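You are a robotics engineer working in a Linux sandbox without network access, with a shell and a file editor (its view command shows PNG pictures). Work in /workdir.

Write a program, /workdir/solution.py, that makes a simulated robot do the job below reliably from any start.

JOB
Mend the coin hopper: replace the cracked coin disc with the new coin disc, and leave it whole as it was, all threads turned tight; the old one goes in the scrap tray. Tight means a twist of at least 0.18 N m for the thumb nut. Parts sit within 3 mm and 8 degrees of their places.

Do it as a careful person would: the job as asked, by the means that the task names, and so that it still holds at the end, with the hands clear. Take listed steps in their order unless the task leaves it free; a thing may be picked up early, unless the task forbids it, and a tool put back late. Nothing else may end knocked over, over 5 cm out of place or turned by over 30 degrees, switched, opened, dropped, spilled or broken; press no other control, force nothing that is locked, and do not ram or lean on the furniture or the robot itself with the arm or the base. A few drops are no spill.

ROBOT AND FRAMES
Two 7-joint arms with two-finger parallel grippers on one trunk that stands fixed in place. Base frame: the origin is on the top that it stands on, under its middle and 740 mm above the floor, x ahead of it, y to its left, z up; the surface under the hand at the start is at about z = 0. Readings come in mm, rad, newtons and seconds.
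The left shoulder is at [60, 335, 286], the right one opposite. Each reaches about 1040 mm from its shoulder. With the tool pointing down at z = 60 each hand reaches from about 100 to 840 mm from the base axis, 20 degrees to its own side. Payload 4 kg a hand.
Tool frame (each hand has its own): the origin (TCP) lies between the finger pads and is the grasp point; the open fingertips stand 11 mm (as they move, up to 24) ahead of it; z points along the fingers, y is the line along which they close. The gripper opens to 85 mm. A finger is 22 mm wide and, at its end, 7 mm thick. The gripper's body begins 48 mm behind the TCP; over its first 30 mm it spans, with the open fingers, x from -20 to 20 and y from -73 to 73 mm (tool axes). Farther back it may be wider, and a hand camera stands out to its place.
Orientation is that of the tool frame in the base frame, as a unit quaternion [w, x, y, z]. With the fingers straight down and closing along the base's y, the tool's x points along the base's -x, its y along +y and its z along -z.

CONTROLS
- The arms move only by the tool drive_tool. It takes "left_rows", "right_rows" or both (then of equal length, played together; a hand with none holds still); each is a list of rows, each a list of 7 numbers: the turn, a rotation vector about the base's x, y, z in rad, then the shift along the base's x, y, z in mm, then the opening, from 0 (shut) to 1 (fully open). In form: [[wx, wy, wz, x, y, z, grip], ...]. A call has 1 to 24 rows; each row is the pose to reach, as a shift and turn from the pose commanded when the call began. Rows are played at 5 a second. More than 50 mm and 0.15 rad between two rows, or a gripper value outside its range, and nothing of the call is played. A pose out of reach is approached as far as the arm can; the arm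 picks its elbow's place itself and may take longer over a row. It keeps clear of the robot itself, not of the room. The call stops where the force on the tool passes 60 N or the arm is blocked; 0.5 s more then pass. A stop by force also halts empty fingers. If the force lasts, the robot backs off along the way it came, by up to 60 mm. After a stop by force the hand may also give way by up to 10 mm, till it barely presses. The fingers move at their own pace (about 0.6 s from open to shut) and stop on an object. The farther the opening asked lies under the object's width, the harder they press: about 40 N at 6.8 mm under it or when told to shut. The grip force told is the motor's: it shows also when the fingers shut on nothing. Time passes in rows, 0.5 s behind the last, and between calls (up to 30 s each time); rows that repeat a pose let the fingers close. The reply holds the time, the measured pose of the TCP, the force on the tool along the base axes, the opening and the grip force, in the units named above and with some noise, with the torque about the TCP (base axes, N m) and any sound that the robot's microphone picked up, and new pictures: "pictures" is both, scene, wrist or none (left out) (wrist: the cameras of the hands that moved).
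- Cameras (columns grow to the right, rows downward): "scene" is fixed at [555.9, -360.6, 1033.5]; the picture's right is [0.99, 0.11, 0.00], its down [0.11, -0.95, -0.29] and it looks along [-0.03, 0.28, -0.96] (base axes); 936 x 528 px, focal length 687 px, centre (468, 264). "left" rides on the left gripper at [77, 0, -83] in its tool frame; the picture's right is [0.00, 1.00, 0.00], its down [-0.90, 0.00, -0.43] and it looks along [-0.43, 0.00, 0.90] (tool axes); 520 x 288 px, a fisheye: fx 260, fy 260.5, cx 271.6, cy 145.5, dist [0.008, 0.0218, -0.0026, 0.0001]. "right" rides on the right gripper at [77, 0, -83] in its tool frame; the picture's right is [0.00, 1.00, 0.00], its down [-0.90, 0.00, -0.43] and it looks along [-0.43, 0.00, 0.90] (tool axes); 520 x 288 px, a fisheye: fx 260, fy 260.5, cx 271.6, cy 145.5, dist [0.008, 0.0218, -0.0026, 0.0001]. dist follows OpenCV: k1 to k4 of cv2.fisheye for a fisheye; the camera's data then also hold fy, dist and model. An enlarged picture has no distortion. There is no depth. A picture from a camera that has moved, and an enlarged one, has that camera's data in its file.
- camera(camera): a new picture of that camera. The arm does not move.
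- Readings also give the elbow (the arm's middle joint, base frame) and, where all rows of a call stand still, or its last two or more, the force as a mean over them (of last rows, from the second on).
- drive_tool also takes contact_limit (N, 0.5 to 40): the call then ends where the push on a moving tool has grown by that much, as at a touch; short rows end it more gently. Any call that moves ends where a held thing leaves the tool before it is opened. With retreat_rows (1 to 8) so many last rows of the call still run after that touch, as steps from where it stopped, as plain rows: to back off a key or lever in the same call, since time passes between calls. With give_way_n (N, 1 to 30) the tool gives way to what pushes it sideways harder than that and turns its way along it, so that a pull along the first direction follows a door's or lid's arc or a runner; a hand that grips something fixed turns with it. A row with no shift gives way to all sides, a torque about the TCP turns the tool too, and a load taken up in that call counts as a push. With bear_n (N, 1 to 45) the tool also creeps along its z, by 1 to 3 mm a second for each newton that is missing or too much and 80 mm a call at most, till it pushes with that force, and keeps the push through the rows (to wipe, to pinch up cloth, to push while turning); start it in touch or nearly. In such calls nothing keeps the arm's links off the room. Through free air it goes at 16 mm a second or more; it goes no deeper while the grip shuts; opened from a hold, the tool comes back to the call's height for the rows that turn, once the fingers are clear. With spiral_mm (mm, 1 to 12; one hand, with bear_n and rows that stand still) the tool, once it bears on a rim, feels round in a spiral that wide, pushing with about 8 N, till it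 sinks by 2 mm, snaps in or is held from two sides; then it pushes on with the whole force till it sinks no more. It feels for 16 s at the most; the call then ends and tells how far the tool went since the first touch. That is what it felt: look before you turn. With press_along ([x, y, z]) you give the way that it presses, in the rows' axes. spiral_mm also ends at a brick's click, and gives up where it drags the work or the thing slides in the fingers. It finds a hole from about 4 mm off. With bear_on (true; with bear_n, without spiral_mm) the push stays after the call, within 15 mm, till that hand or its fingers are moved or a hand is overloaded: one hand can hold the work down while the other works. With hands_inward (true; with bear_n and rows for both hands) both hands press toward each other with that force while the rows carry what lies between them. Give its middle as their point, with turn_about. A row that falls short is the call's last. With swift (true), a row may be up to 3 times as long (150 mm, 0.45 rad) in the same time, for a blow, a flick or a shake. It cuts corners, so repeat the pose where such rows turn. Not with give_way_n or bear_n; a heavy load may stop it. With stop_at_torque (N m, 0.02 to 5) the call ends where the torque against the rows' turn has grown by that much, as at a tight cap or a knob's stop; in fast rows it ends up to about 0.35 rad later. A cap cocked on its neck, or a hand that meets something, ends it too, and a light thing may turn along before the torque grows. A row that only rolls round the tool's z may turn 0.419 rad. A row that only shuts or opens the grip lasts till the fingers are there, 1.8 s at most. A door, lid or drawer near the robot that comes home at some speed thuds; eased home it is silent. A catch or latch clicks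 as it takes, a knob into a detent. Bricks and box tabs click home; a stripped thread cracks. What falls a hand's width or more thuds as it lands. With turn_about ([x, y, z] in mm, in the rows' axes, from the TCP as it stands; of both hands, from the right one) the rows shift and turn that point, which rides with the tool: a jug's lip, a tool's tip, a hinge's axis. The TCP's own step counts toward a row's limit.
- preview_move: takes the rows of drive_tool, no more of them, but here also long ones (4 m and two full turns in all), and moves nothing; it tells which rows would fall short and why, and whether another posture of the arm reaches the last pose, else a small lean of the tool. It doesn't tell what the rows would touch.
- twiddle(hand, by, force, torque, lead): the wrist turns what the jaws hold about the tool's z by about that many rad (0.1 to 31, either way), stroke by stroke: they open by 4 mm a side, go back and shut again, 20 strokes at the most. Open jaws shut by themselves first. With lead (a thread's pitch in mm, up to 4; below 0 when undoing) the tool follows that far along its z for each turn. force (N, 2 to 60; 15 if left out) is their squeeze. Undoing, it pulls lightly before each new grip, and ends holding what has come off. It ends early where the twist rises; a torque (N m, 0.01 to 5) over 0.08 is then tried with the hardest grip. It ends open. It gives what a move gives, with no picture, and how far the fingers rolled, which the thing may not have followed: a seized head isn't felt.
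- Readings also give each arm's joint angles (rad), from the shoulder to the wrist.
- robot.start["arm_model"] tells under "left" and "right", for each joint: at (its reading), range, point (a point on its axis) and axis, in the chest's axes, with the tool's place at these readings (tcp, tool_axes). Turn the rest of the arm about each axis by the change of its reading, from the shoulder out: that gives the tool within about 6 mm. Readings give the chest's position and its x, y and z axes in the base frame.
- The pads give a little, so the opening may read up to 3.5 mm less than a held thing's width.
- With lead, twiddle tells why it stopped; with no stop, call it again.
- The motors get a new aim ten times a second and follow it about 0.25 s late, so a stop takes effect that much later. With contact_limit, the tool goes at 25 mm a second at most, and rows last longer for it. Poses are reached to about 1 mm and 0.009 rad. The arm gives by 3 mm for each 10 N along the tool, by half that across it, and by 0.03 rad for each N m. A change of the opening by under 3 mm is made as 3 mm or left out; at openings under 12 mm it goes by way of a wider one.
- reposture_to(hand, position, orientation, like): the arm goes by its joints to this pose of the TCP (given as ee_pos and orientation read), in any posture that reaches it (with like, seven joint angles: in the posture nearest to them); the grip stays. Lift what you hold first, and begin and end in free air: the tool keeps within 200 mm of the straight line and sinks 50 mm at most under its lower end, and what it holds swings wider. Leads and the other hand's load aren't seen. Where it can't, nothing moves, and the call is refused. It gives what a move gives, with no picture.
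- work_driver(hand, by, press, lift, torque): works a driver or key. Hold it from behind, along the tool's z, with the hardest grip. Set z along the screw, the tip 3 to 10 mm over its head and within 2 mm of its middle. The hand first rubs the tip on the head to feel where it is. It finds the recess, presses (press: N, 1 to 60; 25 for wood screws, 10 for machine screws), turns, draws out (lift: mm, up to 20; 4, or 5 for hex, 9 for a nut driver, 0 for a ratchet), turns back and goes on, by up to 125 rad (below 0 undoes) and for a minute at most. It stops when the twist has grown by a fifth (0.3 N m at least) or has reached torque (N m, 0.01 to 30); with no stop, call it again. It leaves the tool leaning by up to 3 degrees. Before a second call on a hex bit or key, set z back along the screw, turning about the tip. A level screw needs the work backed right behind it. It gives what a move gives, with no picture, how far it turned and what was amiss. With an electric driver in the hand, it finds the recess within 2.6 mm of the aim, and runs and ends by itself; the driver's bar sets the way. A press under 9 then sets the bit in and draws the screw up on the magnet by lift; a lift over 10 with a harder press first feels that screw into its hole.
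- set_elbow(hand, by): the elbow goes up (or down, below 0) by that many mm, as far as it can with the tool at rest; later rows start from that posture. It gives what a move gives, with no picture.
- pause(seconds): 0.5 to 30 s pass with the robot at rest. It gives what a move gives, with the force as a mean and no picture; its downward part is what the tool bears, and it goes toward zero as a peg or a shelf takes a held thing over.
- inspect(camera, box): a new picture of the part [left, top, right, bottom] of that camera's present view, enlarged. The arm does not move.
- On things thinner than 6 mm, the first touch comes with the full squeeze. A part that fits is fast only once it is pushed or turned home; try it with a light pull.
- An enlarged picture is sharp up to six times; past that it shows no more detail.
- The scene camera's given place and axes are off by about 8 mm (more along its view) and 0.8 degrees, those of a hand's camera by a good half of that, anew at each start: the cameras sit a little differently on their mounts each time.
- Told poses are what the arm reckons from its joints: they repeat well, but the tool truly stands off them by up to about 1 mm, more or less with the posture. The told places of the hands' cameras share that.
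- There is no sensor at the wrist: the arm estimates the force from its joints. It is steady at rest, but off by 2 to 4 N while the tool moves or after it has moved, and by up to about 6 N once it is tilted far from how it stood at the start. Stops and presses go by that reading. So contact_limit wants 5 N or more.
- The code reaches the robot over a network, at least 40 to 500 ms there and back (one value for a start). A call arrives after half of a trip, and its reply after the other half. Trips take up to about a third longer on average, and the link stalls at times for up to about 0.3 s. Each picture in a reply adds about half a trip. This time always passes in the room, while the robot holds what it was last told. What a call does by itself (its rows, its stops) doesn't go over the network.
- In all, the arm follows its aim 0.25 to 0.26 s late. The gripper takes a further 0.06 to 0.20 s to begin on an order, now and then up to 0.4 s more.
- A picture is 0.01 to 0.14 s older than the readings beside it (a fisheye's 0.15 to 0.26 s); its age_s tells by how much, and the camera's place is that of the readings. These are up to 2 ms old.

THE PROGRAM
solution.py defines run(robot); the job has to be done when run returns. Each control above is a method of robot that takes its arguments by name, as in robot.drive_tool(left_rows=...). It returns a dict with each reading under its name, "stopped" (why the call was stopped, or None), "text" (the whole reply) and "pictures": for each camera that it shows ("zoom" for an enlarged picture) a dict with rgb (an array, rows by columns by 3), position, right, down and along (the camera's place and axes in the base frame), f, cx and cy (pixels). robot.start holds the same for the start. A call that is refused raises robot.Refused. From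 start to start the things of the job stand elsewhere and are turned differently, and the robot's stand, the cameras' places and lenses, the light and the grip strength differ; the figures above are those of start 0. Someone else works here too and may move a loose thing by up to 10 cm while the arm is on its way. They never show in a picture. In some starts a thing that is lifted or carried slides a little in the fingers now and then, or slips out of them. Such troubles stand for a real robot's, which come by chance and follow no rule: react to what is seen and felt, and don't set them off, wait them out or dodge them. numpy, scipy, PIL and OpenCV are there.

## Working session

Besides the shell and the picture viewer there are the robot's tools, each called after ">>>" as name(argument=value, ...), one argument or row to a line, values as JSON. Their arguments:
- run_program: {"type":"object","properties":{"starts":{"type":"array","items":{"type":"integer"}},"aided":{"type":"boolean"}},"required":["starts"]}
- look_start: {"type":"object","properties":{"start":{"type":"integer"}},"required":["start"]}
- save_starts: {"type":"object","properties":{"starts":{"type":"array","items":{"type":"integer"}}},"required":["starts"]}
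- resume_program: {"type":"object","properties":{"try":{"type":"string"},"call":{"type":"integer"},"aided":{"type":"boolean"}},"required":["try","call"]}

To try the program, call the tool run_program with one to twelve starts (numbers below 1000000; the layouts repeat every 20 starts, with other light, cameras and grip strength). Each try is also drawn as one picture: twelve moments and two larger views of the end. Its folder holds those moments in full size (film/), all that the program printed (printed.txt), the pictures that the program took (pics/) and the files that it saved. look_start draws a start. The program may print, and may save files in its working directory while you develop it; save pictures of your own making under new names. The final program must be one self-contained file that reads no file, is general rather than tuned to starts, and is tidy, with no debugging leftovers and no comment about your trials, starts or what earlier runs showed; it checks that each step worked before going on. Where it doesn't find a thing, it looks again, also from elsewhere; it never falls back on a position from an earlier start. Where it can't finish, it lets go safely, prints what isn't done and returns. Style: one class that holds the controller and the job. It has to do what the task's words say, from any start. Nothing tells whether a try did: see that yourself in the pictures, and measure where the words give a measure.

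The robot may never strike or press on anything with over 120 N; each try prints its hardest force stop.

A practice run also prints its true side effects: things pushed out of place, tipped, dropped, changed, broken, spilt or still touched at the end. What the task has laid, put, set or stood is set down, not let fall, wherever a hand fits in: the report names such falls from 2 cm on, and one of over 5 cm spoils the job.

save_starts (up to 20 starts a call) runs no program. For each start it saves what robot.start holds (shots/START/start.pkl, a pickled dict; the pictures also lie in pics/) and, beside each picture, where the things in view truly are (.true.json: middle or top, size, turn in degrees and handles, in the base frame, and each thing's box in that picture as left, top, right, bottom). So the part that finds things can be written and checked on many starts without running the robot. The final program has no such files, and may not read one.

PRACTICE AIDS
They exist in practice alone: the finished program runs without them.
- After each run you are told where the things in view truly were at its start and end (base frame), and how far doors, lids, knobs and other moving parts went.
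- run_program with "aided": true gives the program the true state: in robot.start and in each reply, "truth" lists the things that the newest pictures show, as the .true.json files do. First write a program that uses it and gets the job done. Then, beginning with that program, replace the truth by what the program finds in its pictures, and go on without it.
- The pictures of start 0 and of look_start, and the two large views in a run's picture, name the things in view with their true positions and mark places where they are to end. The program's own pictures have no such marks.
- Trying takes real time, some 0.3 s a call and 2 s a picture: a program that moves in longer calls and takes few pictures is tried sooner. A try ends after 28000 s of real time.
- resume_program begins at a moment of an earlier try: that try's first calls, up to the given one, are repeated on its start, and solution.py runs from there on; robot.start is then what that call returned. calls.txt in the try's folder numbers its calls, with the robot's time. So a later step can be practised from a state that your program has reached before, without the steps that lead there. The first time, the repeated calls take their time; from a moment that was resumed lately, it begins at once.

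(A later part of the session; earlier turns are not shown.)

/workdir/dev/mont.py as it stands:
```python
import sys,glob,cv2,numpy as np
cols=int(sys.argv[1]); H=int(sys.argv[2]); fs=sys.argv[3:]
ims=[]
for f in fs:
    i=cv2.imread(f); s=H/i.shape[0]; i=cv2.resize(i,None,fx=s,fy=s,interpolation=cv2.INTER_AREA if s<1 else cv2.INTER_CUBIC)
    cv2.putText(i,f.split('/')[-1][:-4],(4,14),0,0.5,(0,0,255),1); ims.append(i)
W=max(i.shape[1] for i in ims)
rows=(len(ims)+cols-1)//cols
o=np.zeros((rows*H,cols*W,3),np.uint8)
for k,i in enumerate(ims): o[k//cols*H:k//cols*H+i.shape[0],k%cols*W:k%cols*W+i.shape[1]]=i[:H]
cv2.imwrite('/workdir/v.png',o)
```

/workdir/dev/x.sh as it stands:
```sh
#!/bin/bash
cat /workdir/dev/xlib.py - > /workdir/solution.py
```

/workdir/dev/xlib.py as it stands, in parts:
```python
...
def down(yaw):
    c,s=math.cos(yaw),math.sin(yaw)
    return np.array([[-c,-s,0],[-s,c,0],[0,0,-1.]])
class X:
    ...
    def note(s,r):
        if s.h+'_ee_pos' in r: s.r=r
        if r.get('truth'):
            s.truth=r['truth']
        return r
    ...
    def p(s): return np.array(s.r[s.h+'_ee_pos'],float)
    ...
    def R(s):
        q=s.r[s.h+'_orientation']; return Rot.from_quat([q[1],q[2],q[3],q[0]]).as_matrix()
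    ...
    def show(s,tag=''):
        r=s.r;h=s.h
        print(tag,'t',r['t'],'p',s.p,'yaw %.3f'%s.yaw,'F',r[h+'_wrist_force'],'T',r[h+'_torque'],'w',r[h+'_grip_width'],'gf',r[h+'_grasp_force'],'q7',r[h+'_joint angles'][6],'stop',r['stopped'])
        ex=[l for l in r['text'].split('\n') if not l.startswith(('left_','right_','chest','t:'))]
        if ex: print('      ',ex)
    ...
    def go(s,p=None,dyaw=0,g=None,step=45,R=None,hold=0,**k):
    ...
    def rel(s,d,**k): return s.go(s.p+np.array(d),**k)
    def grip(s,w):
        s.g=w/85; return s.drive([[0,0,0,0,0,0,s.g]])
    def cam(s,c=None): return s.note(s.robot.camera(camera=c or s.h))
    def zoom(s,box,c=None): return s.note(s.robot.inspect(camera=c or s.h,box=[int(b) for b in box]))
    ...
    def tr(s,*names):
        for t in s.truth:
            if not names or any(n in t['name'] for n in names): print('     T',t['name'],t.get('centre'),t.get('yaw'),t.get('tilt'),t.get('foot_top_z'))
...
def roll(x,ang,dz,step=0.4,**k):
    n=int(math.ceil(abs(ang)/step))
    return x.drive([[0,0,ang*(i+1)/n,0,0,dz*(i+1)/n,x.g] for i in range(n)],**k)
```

```bash
cd /workdir; python3 - <<'E'
s=open('dev/xlib.py').read()
s=s.replace("'q7',r[h+'_joint angles'][6]","'q',r[h+'_joint angles'],'el',r[h+'_elbow']").replace("('left_','right_','chest','t:')","('left','right','chest','t:')")
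s+='''
def look(x,P,half=25):
    """zoom the hand camera on base point P"""
    pos=x.p+x.R@np.array([77,0,-83.]); d=x.R.T@(np.array(P,float)-pos)
    c=np.array([d@[0,1,0],d@[-.902,0,-.431],d@[-.431,0,.902]])
    r=math.hypot(c[0],c[1]); th=math.atan2(r,c[2]); k=260*th/max(r,1e-9)
    u,v=271.6+k*c[0],145.5+k*c[1]; h=260*half/np.linalg.norm(d)
    return x.zoom([max(0,u-h),max(0,v-h),min(519,u+h),min(287,v+h)])
def setdown(x,xy,z,opening):
    x.go([*xy,x.p[2]]); x.go([*xy,z+8]); x.go([*xy,z-6],step=7,contact_limit=6); x.show('set')
    x.grip(opening); x.rel([0,0,60]); look(x,[*xy,10],45)
'''
open('dev/xlib.py','w').write(s)
E
dev/x.sh <<'E'
def run(robot):
    x=X(robot); t0=time.time()
    H=[np.array(t['centre']) for t in robot.start['truth'] if t['name']=='hopper bowl'][0]; H[2]=0
    x.go(H+[-88,0,200],dyaw=-2.0); x.show(); print([k for k in x.r.keys()])
    for side in (-1,1):
        N=H+[88*side,0,0]
        x.go(N+[0,0,150],g=36,dyaw=-3.0 if side<0 else -5.8)
        x.go(N+[0,0,100]); x.go(N+[0,0,91],step=15,contact_limit=8); x.show('down')
        for i in range(9):
            x.grip(22)
            roll(x,5.8,5.8/6.283)
            if i<2: x.show('roll')
            if i>=5:
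                z=x.p[2]; r=x.rel([0,0,6],step=2,contact_limit=8); x.show('pull')
                if not r['stopped']: break
                x.go([*x.p[:2],z])
            x.grip(35); roll(x,-5.8,0)
            if i<2: x.show('back')
        x.rel([0,0,35]); x.show('up'); look(x,x.p+[0,0,-35],30); x.tr('nut')
        x.go([*x.p[:2],160])
        setdown(x,H[:2]+[60*side-40,-110],33,40); x.tr('nut')
        x.go([*x.p[:2],160])
    print('real',time.time()-t0)
    x.go(H+[0,-48.5,170],R=down(0),g=24); x.show(); look(x,H+[-88,0,58],25)
    x.go(H+[0,-48.5,115],step=15,contact_limit=8); x.show('at bowl')
    x.grip(0); x.show('pinch'); x.cam(); x.tr('bowl')
    x.rel([0,0,20],step=5,contact_limit=10); x.show('lift'); x.rel([0,0,50]); x.show(); x.cam(); x.tr('bowl')
    setdown(x,H[:2]+[0,-48.5-200],115-54,24); x.tr('bowl')
    x.go([*x.p[:2],170]); x.go(H+[0,0,150],g=40); look(x,H+[0,0,80],45)
    x.go(H+[-50,0,150]); look(x,H+[-88,0,60],25)
    print('real',time.time()-t0)
E
```

```text
(no output)
```

>>> run_program(
  starts=[0,14],
  aided=true,
)

```text
start 0: the program ran to its end; ended at 255 s after 105 calls; force stops 0; side effects: none; picture: runs/008_start0/film.png
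truly, at the start (base frame, mm): coin disc middle [713.0, -104.0, 10.0], turned 101.0 degrees; stirrer middle [500.0, -20.0, 72.0], turned 0.0 degrees; hopper bowl middle [500.0, -20.0, 81.0], turned 0.0 degrees; spindle cap middle [500.0, -20.0, 89.0], turned 0.0 degrees; thumb nut middle [412.0, -20.0, 67.0], turned 0.0 degrees; thumb nut middle [588.0, -20.0, 67.0], turned 0.0 degrees; cracked coin disc middle [500.0, -20.0, 56.0], turned 0.0 degrees; scrap top [757.0, 100.0, 4.0], turned 23.0 degrees; coin hopper leaflet middle [409.0, 181.0, 133.0], turned -2.0 degrees
truly, at the end (base frame, mm): coin disc middle [713.0, -104.0, 10.0], turned 101.0 degrees; stirrer middle [500.0, -20.0, 72.0], turned 0.0 degrees; hopper bowl middle [500.0, -220.0, 27.0], turned 0.0 degrees; spindle cap middle [500.0, -20.0, 89.0], turned 0.0 degrees; thumb nut middle [400.0, -130.0, 9.0], turned 118.0 degrees; thumb nut middle [520.0, -130.0, 9.0], turned 118.0 degrees; cracked coin disc middle [500.0, -20.0, 56.0], turned 0.0 degrees; scrap top [757.0, 100.0, 4.0], turned 23.0 degrees; coin hopper leaflet middle [409.0, 181.0, 133.0], turned -2.0 degrees; scrap tray middle [757.0, 100.0, 18.0], turned 23.0 degrees
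.81] el [455.9, -305.1, 426.0] stop None
     T thumb nut [400.0, -130.0, 9.0] 118.0 0 [0.0, 17.0]
     T thumb nut [588.0, -19.0, 114.0] 118.0 0 [105.0, 123.0]
set t 227.2 p [ 519.6 -130.2   32.6] yaw 0.799 F [-0.9, -1.4, 0.5] T [0.36, -0.22, 0.01] w 26.4 gf 20.7 q [-0.232, 1.337, -1.408, 1.625, 1.342, 1.4, 2.588] el [454.2, -434.1, 388.9] stop stopped in row 3 (right hand): the force on the tool changed by as much as was asked; the commanded pose now lies on the row's line, as far along as the tool got
       ["stopped in row 3 (right hand): the force on the tool changed by as much as was asked; the commanded pose now lies on the row's line, as far along as the tool got"]
     T thumb nut [400.0, -130.0, 9.0] 118.0 0 [0.0, 17.0]
     T thumb nut [520.0, -130.0, 9.0] 118.0 0 [0.0, 17.0]
real 310.4259567260742
 t 233.3 p [499.9 -67.8 169.8] yaw -0.002 F [-1.6, 0.6, 0.2] T [0.07, -0.31, 0.16] w 24.0 gf 0.0 q [-0.086, 1.047, -1.401, 1.454, 1.03, 1.482, 1.84] el [419.0, -371.1, 501.1] stop None
at bowl t 236.5 p [500.1 -68.6 114.4] yaw 0.002 F [0.3, 0.4, 0.0] T [0.05, -0.03, -0.14] w 24.0 gf 0.0 q [-0.087, 1.124, -1.353, 1.525, 1.105, 1.391, 1.798] el [433.9, -372.8, 472.9] stop None
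pinch t 237.8 p [500.2 -68.6 114.6] yaw 0.002 F [0.5, 0.5, 0.1] T [0.01, -0.02, -0.15] w 4.8 gf 37.6 q [-0.086, 1.122, -1.351, 1.524, 1.105, 1.393, 1.798] el [434.1, -373.0, 474.0] stop None
     T hopper bowl [500.0, -20.0, 81.0] 0.0 0 [54.0, 108.0]
lift t 239.4 p [500.  -68.5 134.8] yaw 0.002 F [-0.3, 1.1, -2.1] T [-0.15, -0.17, 0.03] w 4.8 gf 37.2 q [-0.087, 1.093, -1.368, 1.501, 1.073, 1.422, 1.815] el [428.1, -373.0, 484.8] stop None
 t 240.5 p [500.1 -69.2 184.5] yaw 0.002 F [1.9, -0.3, -1.7] T [-0.05, 0.1, -0.06] w 4.8 gf 37.2 q [-0.089, 1.033, -1.421, 1.433, 1.018, 1.513, 1.857] el [416.0, -372.1, 506.1] stop None
     T hopper bowl [500.0, -21.0, 151.0] 0.0 0 [124.0, 178.0]
set t 246.5 p [ 500.  -268.9   60.5] yaw 0.002 F [-1.4, 0.7, -0.7] T [-0.09, -0.36, -0.02] w 4.8 gf 36.9 q [-0.576, 1.197, -1.382, 1.817, 1.243, 1.309, 1.981] el [381.0, -551.1, 444.9] stop stopped in row 3 (right hand): the force on the tool changed by as much as was asked; the commanded pose now lies on the row's line, as far along as the tool got
       ["stopped in row 3 (right hand): the force on the tool changed by as much as was asked; the commanded pose now lies on the row's line, as far along as the tool got"]
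     T hopper bowl [500.0, -220.0, 27.0] 0.0 0 [0.0, 54.0]
real 351.85043501853943

start 14: the program ran to its end; ended at 244 s after 105 calls; force stops 0; side effects: none; picture: runs/008_start14/film.png
truly, at the start (base frame, mm): coin disc middle [550.0, -202.0, 10.0], turned 49.0 degrees; stirrer middle [400.0, -20.0, 72.0], turned 0.0 degrees; hopper bowl middle [400.0, -20.0, 81.0], turned 0.0 degrees; spindle cap middle [400.0, -20.0, 89.0], turned 0.0 degrees; thumb nut middle [312.0, -20.0, 67.0], turned 0.0 degrees; thumb nut middle [488.0, -20.0, 67.0], turned 0.0 degrees; cracked coin disc middle [400.0, -20.0, 56.0], turned 0.0 degrees; scrap top [625.0, 32.0, 4.0], turned 29.0 degrees; coin hopper leaflet middle [481.0, 260.0, 133.0], turned -4.0 degrees; scrap tray middle [625.0, 32.0, 18.0], turned 29.0 degrees
truly, at the end (base frame, mm): coin disc middle [550.0, -202.0, 10.0], turned 49.0 degrees; stirrer middle [400.0, -20.0, 72.0], turned 0.0 degrees; hopper bowl middle [400.0, -220.0, 27.0], turned 1.0 degrees; spindle cap middle [400.0, -20.0, 89.0], turned 0.0 degrees; thumb nut middle [300.0, -130.0, 9.0], turned 118.0 degrees; thumb nut middle [421.0, -129.0, 9.0], turned 118.0 degrees; cracked coin disc middle [400.0, -20.0, 56.0], turned 0.0 degrees; scrap top [625.0, 32.0, 4.0], turned 29.0 degrees; coin hopper leaflet middle [481.0, 260.0, 133.0], turned -4.0 degrees; scrap tray middle [625.0, 32.0, 18.0], turned 29.0 degrees
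[425.1, -323.8, 495.1] stop None
     T thumb nut [300.0, -130.0, 9.0] 118.0 0 [0.0, 17.0]
     T thumb nut [488.0, -19.0, 115.0] 118.0 1 [106.0, 124.0]
set t 218.8 p [ 420.4 -129.1   32.5] yaw 0.799 F [-0.7, -1.3, 0.0] T [0.16, -0.18, -0.04] w 26.8 gf 19.5 q [-0.195, 1.108, -1.216, 1.943, 1.227, 1.103, 2.36] el [424.9, -412.0, 479.0] stop stopped in row 2 (right hand): the force on the tool changed by as much as was asked; the commanded pose now lies on the row's line, as far along as the tool got
       ["stopped in row 2 (right hand): the force on the tool changed by as much as was asked; the commanded pose now lies on the row's line, as far along as the tool got"]
     T thumb nut [300.0, -130.0, 9.0] 118.0 0 [0.0, 17.0]
     T thumb nut [421.0, -129.0, 9.0] 118.0 0 [0.0, 17.0]
real 290.4138870239258
 t 224.2 p [400.6 -67.8 169.2] yaw -0.002 F [-0.4, -0.7, 0.4] T [-0.05, -0.21, -0.08] w 24.0 gf 0.1 q [-0.07, 0.791, -1.234, 1.749, 0.798, 1.206, 1.751] el [352.9, -359.8, 586.0] stop None
at bowl t 227.2 p [399.5 -68.5 115.7] yaw 0.002 F [-2.0, 0.8, 1.6] T [-0.28, -0.24, -0.03] w 24.0 gf 0.0 q [-0.033, 0.857, -1.152, 1.822, 0.887, 1.089, 1.686] el [374.1, -349.0, 565.9] stop None
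pinch t 228.3 p [399.3 -68.4 114.9] yaw 0.000 F [-1.5, 0.1, 0.3] T [-0.12, -0.19, -0.11] w 4.8 gf 32.6 q [-0.031, 0.857, -1.148, 1.822, 0.887, 1.087, 1.684] el [374.1, -348.9, 565.2] stop None
     T hopper bowl [400.0, -20.0, 81.0] 0.0 0 [54.0, 108.0]
lift t 230.0 p [399.6 -68.9 134.7] yaw 0.002 F [-1.3, -1.8, 0.1] T [0.06, -0.21, -0.05] w 4.8 gf 32.1 q [-0.047, 0.829, -1.178, 1.799, 0.848, 1.127, 1.714] el [366.0, -354.1, 574.0] stop None
 t 231.0 p [399.5 -69.2 186.3] yaw 0.002 F [0.1, -1.2, -0.4] T [-0.09, 0.04, -0.14] w 4.8 gf 32.4 q [-0.082, 0.759, -1.248, 1.73, 0.761, 1.232, 1.782] el [343.1, -363.0, 594.9] stop None
     T hopper bowl [399.0, -21.0, 152.0] 1.0 0 [125.0, 180.0]
set t 237.1 p [ 400.3 -268.3   60.6] yaw 0.004 F [-0.2, -1.9, 2.3] T [0.23, -0.15, 0.07] w 4.8 gf 32.7 q [-0.572, 0.895, -1.164, 2.142, 1.103, 0.929, 1.878] el [327.8, -514.2, 554.0] stop stopped in row 3 (right hand): the force on the tool changed by as much as was asked; the commanded pose now lies on the row's line, as far along as the tool got
       ["stopped in row 3 (right hand): the force on the tool changed by as much as was asked; the commanded pose now lies on the row's line, as far along as the tool got"]
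     T hopper bowl [400.0, -220.0, 27.0] 1.0 0 [0.0, 54.0]
real 326.34988808631897
```

```bash
cd /workdir; d=$(ls -d runs/*start0|tail -1); cat $d/printed.txt | cut -c1-260; ls $d/pics/*.png
```

```text
 t 3.6 p [411.7 -20.2 199.8] yaw -2.004 F [0.8, -0.8, -1.5] T [0.25, -0.15, -0.09] w 85.2 gf 0.0 q [0.513, 0.501, -0.309, 1.585, 0.161, 1.084, 0.278] el [237.2, -236.9, 656.0] stop None
['stopped', 'text', 't', 'left_ee_pos', 'left_orientation', 'left_wrist_force', 'left_torque', 'left_grip_width', 'left_grasp_force', 'left_joint angles', 'left_elbow', 'right_ee_pos', 'right_orientation', 'right_wrist_force', 'right_torque', 'right_grip_width
down t 10.7 p [411.9 -19.8  90.5] yaw 1.283 F [0.8, 0.1, 0.6] T [0.15, 0.01, 0.24] w 35.5 gf 0.0 q [0.988, 0.654, 0.407, 1.745, -0.337, 0.81, -2.279] el [206.9, -118.0, 618.1] stop None
roll t 17.4 p [412.4 -20.1  91.7] yaw 0.801 F [2.7, -2.1, -1.3] T [0.11, 0.01, 0.16] w 26.8 gf 23.0 q [0.052, 1.084, -1.304, 1.703, 1.103, 1.278, 2.327] el [428.8, -321.1, 487.9] stop None
back t 24.1 p [411.4 -19.1  92.4] yaw 1.281 F [-0.7, -1.0, 0.1] T [0.26, -0.26, 0.09] w 35.2 gf 0.0 q [1.429, 0.979, 1.276, 1.768, -1.014, 1.213, -1.714] el [119.1, 17.9, 515.1] stop None
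roll t 30.8 p [412.1 -20.5  92.5] yaw 0.797 F [1.0, 0.3, -2.2] T [-0.2, -0.3, 0.04] w 26.4 gf 21.1 q [0.08, 0.995, -1.182, 1.71, 1.011, 1.171, 2.382] el [408.9, -310.9, 519.9] stop None
back t 37.2 p [411.4 -19.5  93. ] yaw 1.281 F [0.8, 1.6, -0.2] T [-0.19, 0.06, -0.08] w 35.2 gf 0.1 q [1.443, 1.014, 1.328, 1.765, -1.047, 1.26, -1.691] el [116.0, 25.9, 502.8] stop None
pull t 85.2 p [412.  -20.4  96.1] yaw 0.801 F [-0.8, -1.9, 0.0] T [0.11, -0.11, 0.04] w 26.4 gf 20.5 q [0.091, 0.958, -1.133, 1.702, 0.949, 1.138, 2.433] el [400.1, -307.8, 533.1] stop stopped in row 3 (right hand): the force on the tool changed by as much as 
       ["stopped in row 3 (right hand): the force on the tool changed by as much as was asked; the commanded pose now lies on the row's line, as far along as the tool got"]
pull t 100.4 p [411.6 -20.2 103.1] yaw 0.801 F [0.2, -0.3, -0.1] T [0.28, -0.08, 0.04] w 26.4 gf 21.1 q [0.049, 1.047, -1.293, 1.7, 1.065, 1.264, 2.347] el [421.9, -323.1, 500.9] stop None
up t 101.4 p [411.5 -19.4 138.2] yaw 0.801 F [0.4, -0.3, -1.7] T [0.28, -0.13, -0.07] w 26.4 gf 20.2 q [0.038, 0.997, -1.333, 1.66, 1.002, 1.321, 2.386] el [410.0, -327.0, 518.9] stop None
     T thumb nut [411.0, -19.0, 115.0] 118.0 1 [106.0, 124.0]
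     T thumb nut [588.0, -20.0, 67.0] 0.0 0 [58.0, 75.0]
set t 107.1 p [ 400.1 -130.8   31.6] yaw 0.801 F [0.5, 1.9, 0.4] T [-0.17, -0.03, -0.04] w 26.4 gf 20.6 q [-0.195, 1.101, -1.225, 2.007, 1.248, 1.086, 2.293] el [424.0, -412.0, 482.1] stop stopped in row 3 (right hand): the force on the tool changed by as much
       ["stopped in row 3 (right hand): the force on the tool changed by as much as was asked; the commanded pose now lies on the row's line, as far along as the tool got"]
     T thumb nut [400.0, -130.0, 9.0] 118.0 0 [0.0, 17.0]
     T thumb nut [588.0, -20.0, 67.0] 0.0 0 [58.0, 75.0]
down t 123.1 p [587.1 -19.3  91.1] yaw 1.287 F [1.0, 0.6, 0.0] T [0.02, 0.01, 0.02] w 36.0 gf 0.0 q [0.569, 0.909, 0.082, 1.136, -0.073, 1.1, -2.34] el [342.9, -156.1, 544.0] stop None
roll t 130.3 p [588.4 -20.2  92.2] yaw 0.801 F [2.8, -1.4, -1.4] T [0.21, -0.2, 0.04] w 26.8 gf 23.2 q [0.073, 1.337, -1.477, 1.112, 1.325, 1.587, 2.768] el [467.9, -311.0, 388.8] stop None
back t 137.0 p [587.1 -18.8  92.4] yaw 1.277 F [-1.1, -1.3, -1.5] T [0.35, -0.18, 0.12] w 35.2 gf 0.1 q [0.986, 1.124, 1.14, 1.162, -0.984, 1.395, -1.84] el [278.1, -15.8, 462.0] stop None
roll t 144.2 p [588.4 -20.1  93.1] yaw 0.804 F [1.4, -2.7, -2.1] T [0.4, -0.25, -0.02] w 26.4 gf 21.1 q [0.087, 1.262, -1.319, 1.103, 1.183, 1.497, 2.808] el [458.1, -304.9, 420.1] stop None
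back t 151.0 p [587.4 -19.   93.2] yaw 1.277 F [-0.7, 1.0, -0.3] T [0.05, -0.31, 0.07] w 35.2 gf 0.0 q [0.972, 1.1, 1.084, 1.164, -0.939, 1.363, -1.859] el [280.0, -22.9, 471.9] stop None
pull t 202.3 p [588.3 -20.1  96.3] yaw 0.804 F [-1.1, -3.0, -1.0] T [-0.08, 0.03, -0.14] w 26.4 gf 20.5 q [0.089, 1.257, -1.321, 1.1, 1.18, 1.504, 2.812] el [458.0, -305.1, 422.2] stop stopped in row 3 (right hand): the force on the tool changed by as much as 
       ["stopped in row 3 (right hand): the force on the tool changed by as much as was asked; the commanded pose now lies on the row's line, as far along as the tool got"]
pull t 219.1 p [587.9 -19.7 102.9] yaw 0.799 F [-0.2, 0.3, -0.7] T [0.14, -0.27, 0.04] w 26.4 gf 21.0 q [0.08, 1.297, -1.429, 1.093, 1.262, 1.573, 2.786] el [462.9, -307.9, 406.0] stop None
up t 220.7 p [587.4 -19.5 138.2] yaw 0.799 F [0.3, 0.7, 0.3] T [-0.15, -0.16, -0.01] w 26.4 gf 20.9 q [0.091, 1.246, -1.438, 1.051, 1.223, 1.62, 2.81] el [455.9, -305.1, 426.0] stop None
     T thumb nut [400.0, -130.0, 9.0] 118.0 0 [0.0, 17.0]
     T thumb nut [588.0, -19.0, 114.0] 118.0 0 [105.0, 123.0]
set t 227.2 p [ 519.6 -130.2   32.6] yaw 0.799 F [-0.9, -1.4, 0.5] T [0.36, -0.22, 0.01] w 26.4 gf 20.7 q [-0.232, 1.337, -1.408, 1.625, 1.342, 1.4, 2.588] el [454.2, -434.1, 388.9] stop stopped in row 3 (right hand): the force on the tool changed by as much a
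       ["stopped in row 3 (right hand): the force on the tool changed by as much as was asked; the commanded pose now lies on the row's line, as far along as the tool got"]
     T thumb nut [400.0, -130.0, 9.0] 118.0 0 [0.0, 17.0]
     T thumb nut [520.0, -130.0, 9.0] 118.0 0 [0.0, 17.0]
real 310.4259567260742
 t 233.3 p [499.9 -67.8 169.8] yaw -0.002 F [-1.6, 0.6, 0.2] T [0.07, -0.31, 0.16] w 24.0 gf 0.0 q [-0.086, 1.047, -1.401, 1.454, 1.03, 1.482, 1.84] el [419.0, -371.1, 501.1] stop None
at bowl t 236.5 p [500.1 -68.6 114.4] yaw 0.002 F [0.3, 0.4, 0.0] T [0.05, -0.03, -0.14] w 24.0 gf 0.0 q [-0.087, 1.124, -1.353, 1.525, 1.105, 1.391, 1.798] el [433.9, -372.8, 472.9] stop None
pinch t 237.8 p [500.2 -68.6 114.6] yaw 0.002 F [0.5, 0.5, 0.1] T [0.01, -0.02, -0.15] w 4.8 gf 37.6 q [-0.086, 1.122, -1.351, 1.524, 1.105, 1.393, 1.798] el [434.1, -373.0, 474.0] stop None
     T hopper bowl [500.0, -20.0, 81.0] 0.0 0 [54.0, 108.0]
lift t 239.4 p [500.  -68.5 134.8] yaw 0.002 F [-0.3, 1.1, -2.1] T [-0.15, -0.17, 0.03] w 4.8 gf 37.2 q [-0.087, 1.093, -1.368, 1.501, 1.073, 1.422, 1.815] el [428.1, -373.0, 484.8] stop None
 t 240.5 p [500.1 -69.2 184.5] yaw 0.002 F [1.9, -0.3, -1.7] T [-0.05, 0.1, -0.06] w 4.8 gf 37.2 q [-0.089, 1.033, -1.421, 1.433, 1.018, 1.513, 1.857] el [416.0, -372.1, 506.1] stop None
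     T hopper bowl [500.0, -21.0, 151.0] 0.0 0 [124.0, 178.0]
set t 246.5 p [ 500.  -268.9   60.5] yaw 0.002 F [-1.4, 0.7, -0.7] T [-0.09, -0.36, -0.02] w 4.8 gf 36.9 q [-0.576, 1.197, -1.382, 1.817, 1.243, 1.309, 1.981] el [381.0, -551.1, 444.9] stop stopped in row 3 (right hand): the force on the tool changed by as muc
       ["stopped in row 3 (right hand): the force on the tool changed by as much as was asked; the commanded pose now lies on the row's line, as far along as the tool got"]
     T hopper bowl [500.0, -220.0, 27.0] 0.0 0 [0.0, 54.0]
real 351.85043501853943
runs/008_start0/pics/000_left.png
runs/008_start0/pics/000_right.png
runs/008_start0/pics/000_scene.png
runs/008_start0/pics/049_zoom.png
runs/008_start0/pics/057_zoom.png
runs/008_start0/pics/104_zoom.png
runs/008_start0/pics/112_zoom.png
runs/008_start0/pics/115_zoom.png
runs/008_start0/pics/119_right.png
runs/008_start0/pics/122_right.png
runs/008_start0/pics/129_zoom.png
runs/008_start0/pics/132_zoom.png
runs/008_start0/pics/134_zoom.png
```

```bash
cd /workdir; cd runs/008_start0/pics; python3 ../../../dev/mont.py 4 400 049_zoom.png 057_zoom.png 115_zoom.png 129_zoom.png 132_zoom.png 134_zoom.png; python3 -c "
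import cv2
v=cv2.imread('/workdir/v.png'); i=cv2.resize(cv2.imread('122_right.png'),(722,400)); v[400:800,800:1522]=i; cv2.imwrite('/workdir/v.png',v)"; tail -3 ../calls.txt
```

```text
103 252.8 s inspect
104 254.7 s drive_tool
105 254.8 s inspect
```

View /workdir/v.png

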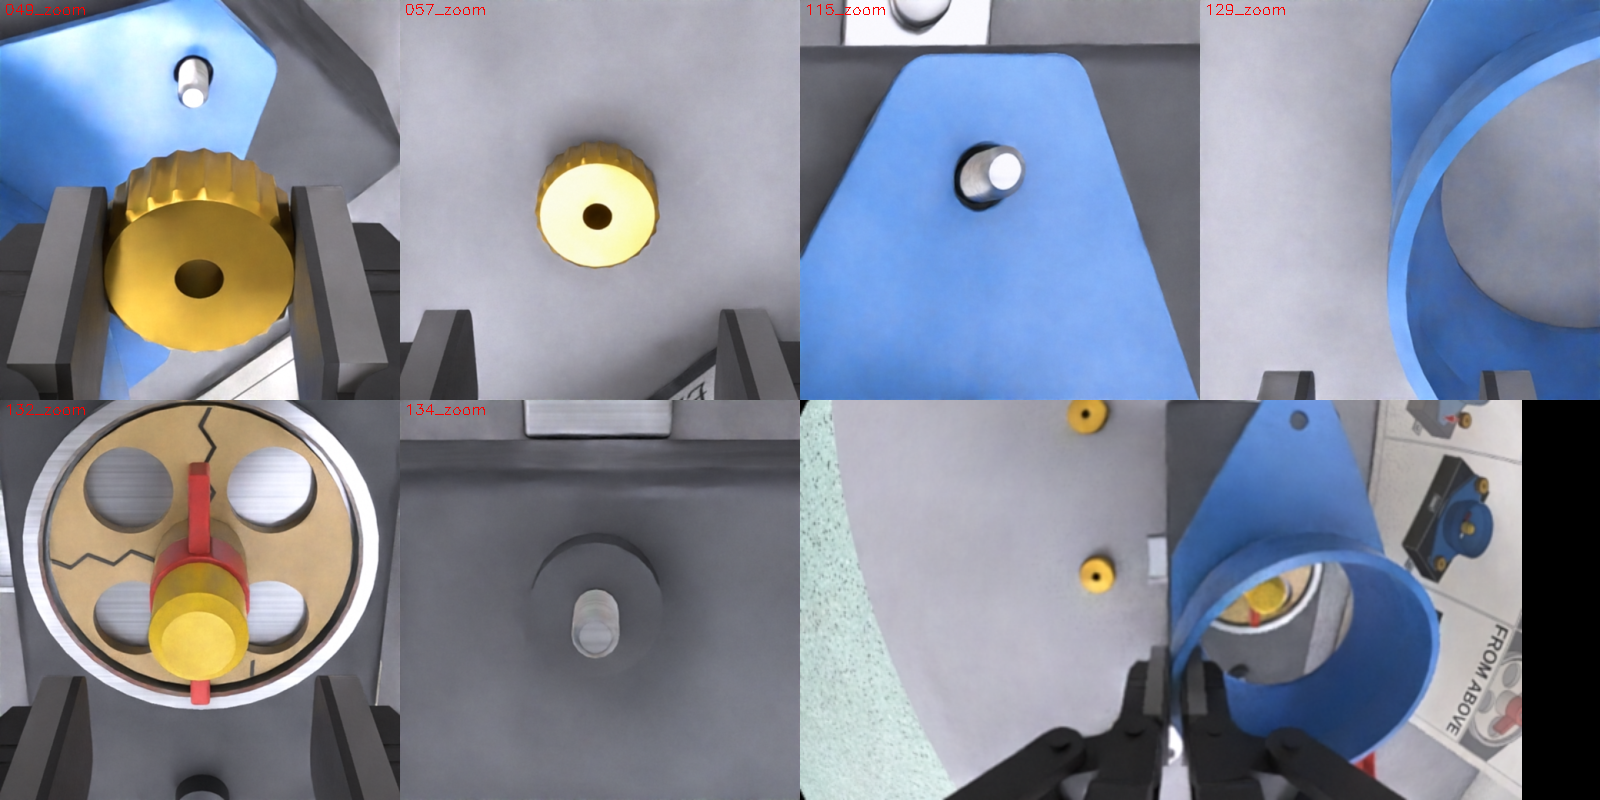

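```bash
cd /workdir; python3 - <<'E'
s=open('dev/xlib.py').read()
s=s.replace("'stop',r['stopped'])","'stop',(r['stopped'] or '')[:60])").replace("('left','right','chest','t:')","('left','right','chest','t:','stopped')")
open('dev/xlib.py','w').write(s)
E
dev/x.sh <<'E'
def run(robot):
    x=X(robot); t0=time.time()
    H=np.array([500,-20,0.])
    x.note(robot.set_elbow(hand='right',by=300)); x.show('elbow')
    x.go(H+[0,0,150],g=34)
    x.go(H+[0,0,107],step=15,contact_limit=8); x.show('at cap')
    x.grip(0); x.show('grip')
    for i in range(8):
        x.rel([0,0,2]); x.show('pull'); 
    x.rel([0,0,35]); look(x,x.p+[0,0,-25],30); x.tr('cap')
    setdown(x,H[:2]+[90,-110],27,34); x.tr('cap')
    x.go([*x.p[:2],150]); x.go(H+[0,0,140],g=36); look(x,H+[0,0,75],35)
    x.go(H+[0,0,91],step=15,contact_limit=8); x.show('at stirrer'); x.grip(0); x.show('grip')
    for i in range(4):
        x.rel([0,0,4]); x.show('pull'); 
    x.rel([0,0,30]); look(x,x.p+[0,0,-20],35); x.tr('stir')
    setdown(x,H[:2]+[-170,-130],26,36); x.tr('stir')
    x.go([*x.p[:2],150]); x.go(H+[0,0,130],g=36); look(x,H+[0,0,65],35)
    x.go(H+[0,0,77],step=15,contact_limit=8); x.show('at disc'); x.grip(0); x.show('grip')
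    for i in range(4):
        x.rel([0,0,4]); x.show('pull'); 
    x.rel([0,0,45]); look(x,x.p+[0,0,-20],45); x.tr('crack')
    setdown(x,H[:2]+[160,-250],31,36); x.tr('crack')
    x.go([*x.p[:2],150]); x.go(H+[0,0,130],g=60); look(x,H+[0,0,70],35)
    x.go(H+[60,0,90],g=85); x.show(); look(x,H+[0,0,70],35)
    x.go(H+[0,0,200])
    for i in range(3): roll(x,0.4,0); x.show('r')
    for i in range(9): roll(x,-0.8,0); x.show('r')
    for i in range(6): roll(x,0.8,0); x.show('r')
    print('real',time.time()-t0)
E
```

```text
(no output)
```

>>> resume_program(
  try="runs/008_start0",
  call=105,
  aided=true,
)

```text
start 0: the program ran to its end; ended at 348 s after 78 calls; force stops 0; side effects: none; picture: runs/009_start0/film.png
truly, at the start (base frame, mm): coin disc middle [713.0, -104.0, 10.0], turned 101.0 degrees; stirrer middle [500.0, -20.0, 72.0], turned 0.0 degrees; hopper bowl middle [500.0, -20.0, 81.0], turned 0.0 degrees; spindle cap middle [500.0, -20.0, 89.0], turned 0.0 degrees; thumb nut middle [412.0, -20.0, 67.0], turned 0.0 degrees; thumb nut middle [588.0, -20.0, 67.0], turned 0.0 degrees; cracked coin disc middle [500.0, -20.0, 56.0], turned 0.0 degrees; scrap top [757.0, 100.0, 4.0], turned 23.0 degrees; coin hopper leaflet middle [409.0, 181.0, 133.0], turned -2.0 degrees
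truly, at the end (base frame, mm): coin disc middle [713.0, -104.0, 10.0], turned 101.0 degrees; stirrer middle [331.0, -149.0, 7.0], turned 0.0 degrees; hopper bowl middle [500.0, -220.0, 27.0], turned 0.0 degrees; spindle cap middle [591.0, -129.0, 10.0], turned 0.0 degrees; thumb nut middle [400.0, -130.0, 9.0], turned 118.0 degrees; thumb nut middle [520.0, -130.0, 9.0], turned 118.0 degrees; cracked coin disc middle [661.0, -269.0, 10.0], turned 0.0 degrees; scrap top [757.0, 100.0, 4.0], turned 23.0 degrees; coin hopper leaflet middle [409.0, 181.0, 133.0], turned -2.0 degrees; scrap tray middle [757.0, 100.0, 18.0], turned 23.0 degrees
1] T [-0.03, -0.02, -0.18] w 85.2 gf 0.0 q [0.504, 0.637, -0.194, 1.321, 0.122, 1.194, 2.035] el [280.8, -214.0, 625.0] stop 
r t 331.1 p [500.4 -19.2 200.9] yaw -1.201 F [0.7, 0.0, 0.6] T [0.16, 0.01, -0.06] w 85.2 gf 0.0 q [0.85, 0.646, 0.431, 1.333, -0.278, 1.22, 1.539] el [233.1, -141.9, 619.9] stop 
r t 332.5 p [500.1 -19.2 200.1] yaw -2.003 F [1.7, -0.7, 0.1] T [0.04, 0.22, -0.01] w 85.2 gf 0.0 q [1.14, 0.796, 1.042, 1.349, -0.679, 1.37, 1.033] el [195.0, -57.0, 576.0] stop 
r t 333.8 p [500.1 -19.6 200.5] yaw -2.804 F [1.0, 0.1, -1.0] T [-0.08, 0.09, -0.24] w 85.2 gf 0.1 q [1.239, 0.979, 1.426, 1.358, -0.962, 1.567, 0.414] el [185.0, -0.1, 515.1] stop 
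r t 335.3 p [499.8 -19.1 200.3] yaw 2.682 F [0.2, -1.0, 0.7] T [0.36, -0.11, -0.02] w 85.2 gf 0.0 q [1.251, 1.073, 1.58, 1.356, -1.08, 1.676, -0.326] el [188.0, 20.0, 481.0] stop 
r t 336.7 p [500.1 -20.2 199.4] yaw 1.877 F [-0.8, 0.3, -0.5] T [0.1, -0.21, -0.06] w 85.2 gf 0.1 q [1.25, 1.152, 1.703, 1.361, -1.18, 1.772, -1.084] el [193.9, 33.0, 451.0] stop 
r t 338.3 p [499.9 -19.6 200. ] yaw 1.087 F [0.8, 0.0, -1.0] T [0.1, -0.03, 0.08] w 85.2 gf 0.0 q [1.236, 1.222, 1.81, 1.354, -1.264, 1.866, -1.85] el [202.8, 41.1, 424.1] stop 
r t 339.7 p [499.9 -20.5 200.1] yaw 0.279 F [2.1, 0.1, -0.7] T [-0.03, 0.21, 0.04] w 85.2 gf 0.0 q [1.222, 1.278, 1.897, 1.353, -1.332, 1.939, -2.635] el [212.0, 44.8, 402.1] stop 
r t 341.2 p [500.2 -19.5 200.8] yaw 1.084 F [0.0, 1.0, -0.7] T [-0.26, -0.18, 0.08] w 85.2 gf 0.1 q [1.234, 0.988, 1.436, 1.351, -0.976, 1.587, -1.977] el [188.0, 0.9, 512.2] stop 
r t 342.4 p [499.9 -19.4 200.5] yaw 1.890 F [0.6, 1.4, -1.3] T [-0.07, 0.03, 0.12] w 85.2 gf 0.1 q [1.073, 0.742, 0.88, 1.342, -0.567, 1.319, -1.436] el [203.9, -81.0, 592.8] stop 
r t 343.6 p [499.5 -18.9 200.6] yaw 2.688 F [0.1, 0.6, -1.7] T [0.07, 0.1, -0.1] w 85.2 gf 0.1 q [0.759, 0.63, 0.258, 1.332, -0.162, 1.201, -0.944] el [245.0, -162.9, 624.9] stop 
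r t 344.9 p [500.2 -19.7 200.3] yaw -2.798 F [-0.2, 0.3, 0.0] T [-0.01, -0.15, 0.1] w 85.2 gf 0.0 q [0.41, 0.656, -0.367, 1.321, 0.239, 1.201, -0.449] el [296.1, -234.0, 620.0] stop 
r t 346.1 p [500.1 -20.  200.7] yaw -1.997 F [0.2, -0.1, -0.5] T [-0.11, 0.01, -0.06] w 85.2 gf 0.1 q [0.14, 0.822, -0.967, 1.304, 0.667, 1.346, 0.052] el [363.0, -295.8, 576.1] stop 
r t 347.4 p [499.7 -20.  199.9] yaw -1.195 F [1.6, -0.6, 0.1] T [0.15, 0.19, 0.04] w 85.2 gf 0.1 q [0.04, 1.042, -1.415, 1.309, 1.023, 1.564, 0.641] el [420.2, -326.0, 504.2] stop 
real 98.29566884040833
```

```bash
cd /workdir; d=$(ls -d runs/*|tail -1); cat $d/printed.txt | sed -E 's/ T \[[^]]*\]//' | awk '{ if ($1!="r" && $1!="elbow") sub(/ q \[.*el \[[^]]*\]/,""); else sub(/ F .* gf [0-9.]*/,""); print }' | cut -c1-200; python3 dev/mont.py 4 400 $d/pics/*zoom.png
```

```text
elbow t 258.2 p [450.1 -19.1 151.3] yaw 0.000 q [0.623, 0.6, -0.072, 1.555, 0.045, 0.99, 2.435] el [255.8, -196.0, 632.9] stop 
at cap t 263.1 p [499.7 -20.6 105.7] yaw 0.000 F [-0.2, -0.4, 0.9] w 34.0 gf 0.1 stop 
grip t 264.2 p [499.6 -20.4 105.8] yaw 0.002 F [-0.3, -0.1, 1.1] w 21.6 gf 40.4 stop 
pull t 265.0 p [499.6 -20.4 105.8] yaw 0.002 F [0.7, 0.6, -3.6] w 21.6 gf 40.0 stop 
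pull t 265.9 p [499.7 -20.4 105.8] yaw 0.002 F [1.6, 1.2, -8.0] w 21.6 gf 39.2 stop 
pull t 266.7 p [500.  -20.  113.1] yaw -0.000 F [-1.0, -1.8, 2.6] w 21.6 gf 39.5 stop 
       ['heard: pop']
pull t 267.6 p [499.7 -20.3 114.4] yaw 0.000 F [0.6, -1.2, -1.2] w 21.6 gf 39.7 stop 
pull t 268.4 p [499.7 -20.2 116.6] yaw 0.000 F [-0.1, -1.0, -0.7] w 21.6 gf 40.2 stop 
pull t 269.3 p [499.7 -20.2 118.5] yaw 0.000 F [-0.4, -1.6, -0.4] w 21.6 gf 39.7 stop 
pull t 270.1 p [499.7 -20.3 120.5] yaw 0.000 F [-0.2, -1.6, -0.3] w 21.6 gf 39.4 stop 
pull t 270.9 p [499.9 -20.3 122.7] yaw 0.000 F [-0.6, -1.2, -0.5] w 21.6 gf 39.9 stop 
     T spindle cap [500.0, -20.0, 141.0] 0.0 0 [132.0, 151.0]
set t 276.4 p [ 590.3 -129.2   26. ] yaw 0.000 F [-0.3, -1.1, 1.6] w 21.6 gf 39.6 stop stopped in row 3 (right hand): the force on the tool changed
     T spindle cap [591.0, -129.0, 10.0] 0.0 0 [0.0, 19.0]
at stirrer t 283.9 p [499.9 -19.6  90.8] yaw -0.000 F [0.8, -0.4, 1.2] w 34.4 gf 0.1 stop 
grip t 285.2 p [500.  -19.9  91. ] yaw -0.000 F [0.5, -0.9, 1.5] w 24.0 gf 39.6 stop 
pull t 286.0 p [500.  -19.6  95.3] yaw -0.000 F [-1.1, 0.9, -0.4] w 24.0 gf 39.7 stop 
pull t 286.9 p [500.6 -19.7  99.5] yaw -0.000 F [-2.4, -0.3, 0.1] w 24.0 gf 39.7 stop 
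pull t 287.7 p [500.5 -19.7 103.3] yaw 0.002 F [-0.3, 0.2, -0.5] w 24.0 gf 39.6 stop 
pull t 288.6 p [500.3 -19.8 107.3] yaw 0.000 F [0.6, -0.4, -1.1] w 24.0 gf 39.8 stop 
     T stirrer [501.0, -20.0, 118.0] 0.0 0 [111.0, 125.0]
set t 293.9 p [ 330.8 -149.6   25.6] yaw 0.002 F [0.9, -1.2, -0.4] w 24.0 gf 39.7 stop stopped in row 2 (right hand): the force on the tool changed
     T stirrer [331.0, -149.0, 7.0] 0.0 0 [0.0, 14.0]
at disc t 302.2 p [499.6 -19.9  76.4] yaw 0.002 F [-1.1, 0.1, 0.8] w 35.5 gf 0.2 stop 
grip t 303.4 p [499.6 -19.8  76.7] yaw 0.002 F [-1.2, 0.1, 1.1] w 24.0 gf 39.2 stop 
pull t 304.3 p [499.5 -20.2  81.5] yaw 0.000 F [-0.3, -0.1, 0.1] w 24.0 gf 39.5 stop 
pull t 305.1 p [499.6 -20.   85.2] yaw 0.002 F [-0.2, 0.0, -1.3] w 24.0 gf 39.9 stop 
pull t 306.0 p [499.2 -20.2  89.3] yaw 0.002 F [0.9, -0.9, -1.9] w 24.0 gf 39.7 stop 
pull t 306.8 p [499.1 -20.2  93.1] yaw 0.002 F [1.1, -0.8, -0.8] w 24.0 gf 40.0 stop 
     T cracked coin disc [500.0, -20.0, 118.0] 0.0 0 [108.0, 127.0]
set t 314.1 p [ 660.5 -269.6   30.8] yaw 0.002 F [-0.3, -0.1, 0.0] w 24.0 gf 40.3 stop stopped in row 2 (right hand): the force on the tool changed
     T cracked coin disc [661.0, -269.0, 10.0] 0.0 0 [0.0, 19.0]
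 t 320.9 p [560.1 -20.6  89.7] yaw -0.000 F [0.2, 0.5, -0.8] w 85.2 gf 0.0 stop 
r t 324.2 p [501.1 -19.7 199.4] yaw 0.399 q [0.295, 0.707, -0.593, 1.307, 0.393, 1.243, 2.639] el [321.1, -258.1, 608.1] stop 
r t 325.9 p [499.9 -19.9 199.7] yaw 0.801 q [0.168, 0.796, -0.892, 1.304, 0.611, 1.321, 2.889] el [354.0, -288.1, 584.0] stop 
r t 327.3 p [500.2 -19.9 200.1] yaw 1.198 q [0.051, 1.016, -1.363, 1.297, 0.981, 1.545, 3.061] el [415.0, -322.0, 513.1] stop 
r t 328.5 p [500.2 -19.6 201.3] yaw 0.392 q [0.204, 0.766, -0.805, 1.297, 0.546, 1.302, 2.525] el [344.0, -279.2, 592.0] stop 
r t 329.7 p [499.7 -19.2 200.9] yaw -0.401 q [0.504, 0.637, -0.194, 1.321, 0.122, 1.194, 2.035] el [280.8, -214.0, 625.0] stop 
r t 331.1 p [500.4 -19.2 200.9] yaw -1.201 q [0.85, 0.646, 0.431, 1.333, -0.278, 1.22, 1.539] el [233.1, -141.9, 619.9] stop 
r t 332.5 p [500.1 -19.2 200.1] yaw -2.003 q [1.14, 0.796, 1.042, 1.349, -0.679, 1.37, 1.033] el [195.0, -57.0, 576.0] stop 
r t 333.8 p [500.1 -19.6 200.5] yaw -2.804 q [1.239, 0.979, 1.426, 1.358, -0.962, 1.567, 0.414] el [185.0, -0.1, 515.1] stop 
r t 335.3 p [499.8 -19.1 200.3] yaw 2.682 q [1.251, 1.073, 1.58, 1.356, -1.08, 1.676, -0.326] el [188.0, 20.0, 481.0] stop 
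r t 336.7 p [500.1 -20.2 199.4] yaw 1.877 q [1.25, 1.152, 1.703, 1.361, -1.18, 1.772, -1.084] el [193.9, 33.0, 451.0] stop 
r t 338.3 p [499.9 -19.6 200. ] yaw 1.087 q [1.236, 1.222, 1.81, 1.354, -1.264, 1.866, -1.85] el [202.8, 41.1, 424.1] stop 
r t 339.7 p [499.9 -20.5 200.1] yaw 0.279 q [1.222, 1.278, 1.897, 1.353, -1.332, 1.939, -2.635] el [212.0, 44.8, 402.1] stop 
r t 341.2 p [500.2 -19.5 200.8] yaw 1.084 q [1.234, 0.988, 1.436, 1.351, -0.976, 1.587, -1.977] el [188.0, 0.9, 512.2] stop 
r t 342.4 p [499.9 -19.4 200.5] yaw 1.890 q [1.073, 0.742, 0.88, 1.342, -0.567, 1.319, -1.436] el [203.9, -81.0, 592.8] stop 
r t 343.6 p [499.5 -18.9 200.6] yaw 2.688 q [0.759, 0.63, 0.258, 1.332, -0.162, 1.201, -0.944] el [245.0, -162.9, 624.9] stop 
r t 344.9 p [500.2 -19.7 200.3] yaw -2.798 q [0.41, 0.656, -0.367, 1.321, 0.239, 1.201, -0.449] el [296.1, -234.0, 620.0] stop 
r t 346.1 p [500.1 -20.  200.7] yaw -1.997 q [0.14, 0.822, -0.967, 1.304, 0.667, 1.346, 0.052] el [363.0, -295.8, 576.1] stop 
r t 347.4 p [499.7 -20.  199.9] yaw -1.195 q [0.04, 1.042, -1.415, 1.309, 1.023, 1.564, 0.641] el [420.2, -326.0, 504.2] stop 
real 98.29566884040833
```

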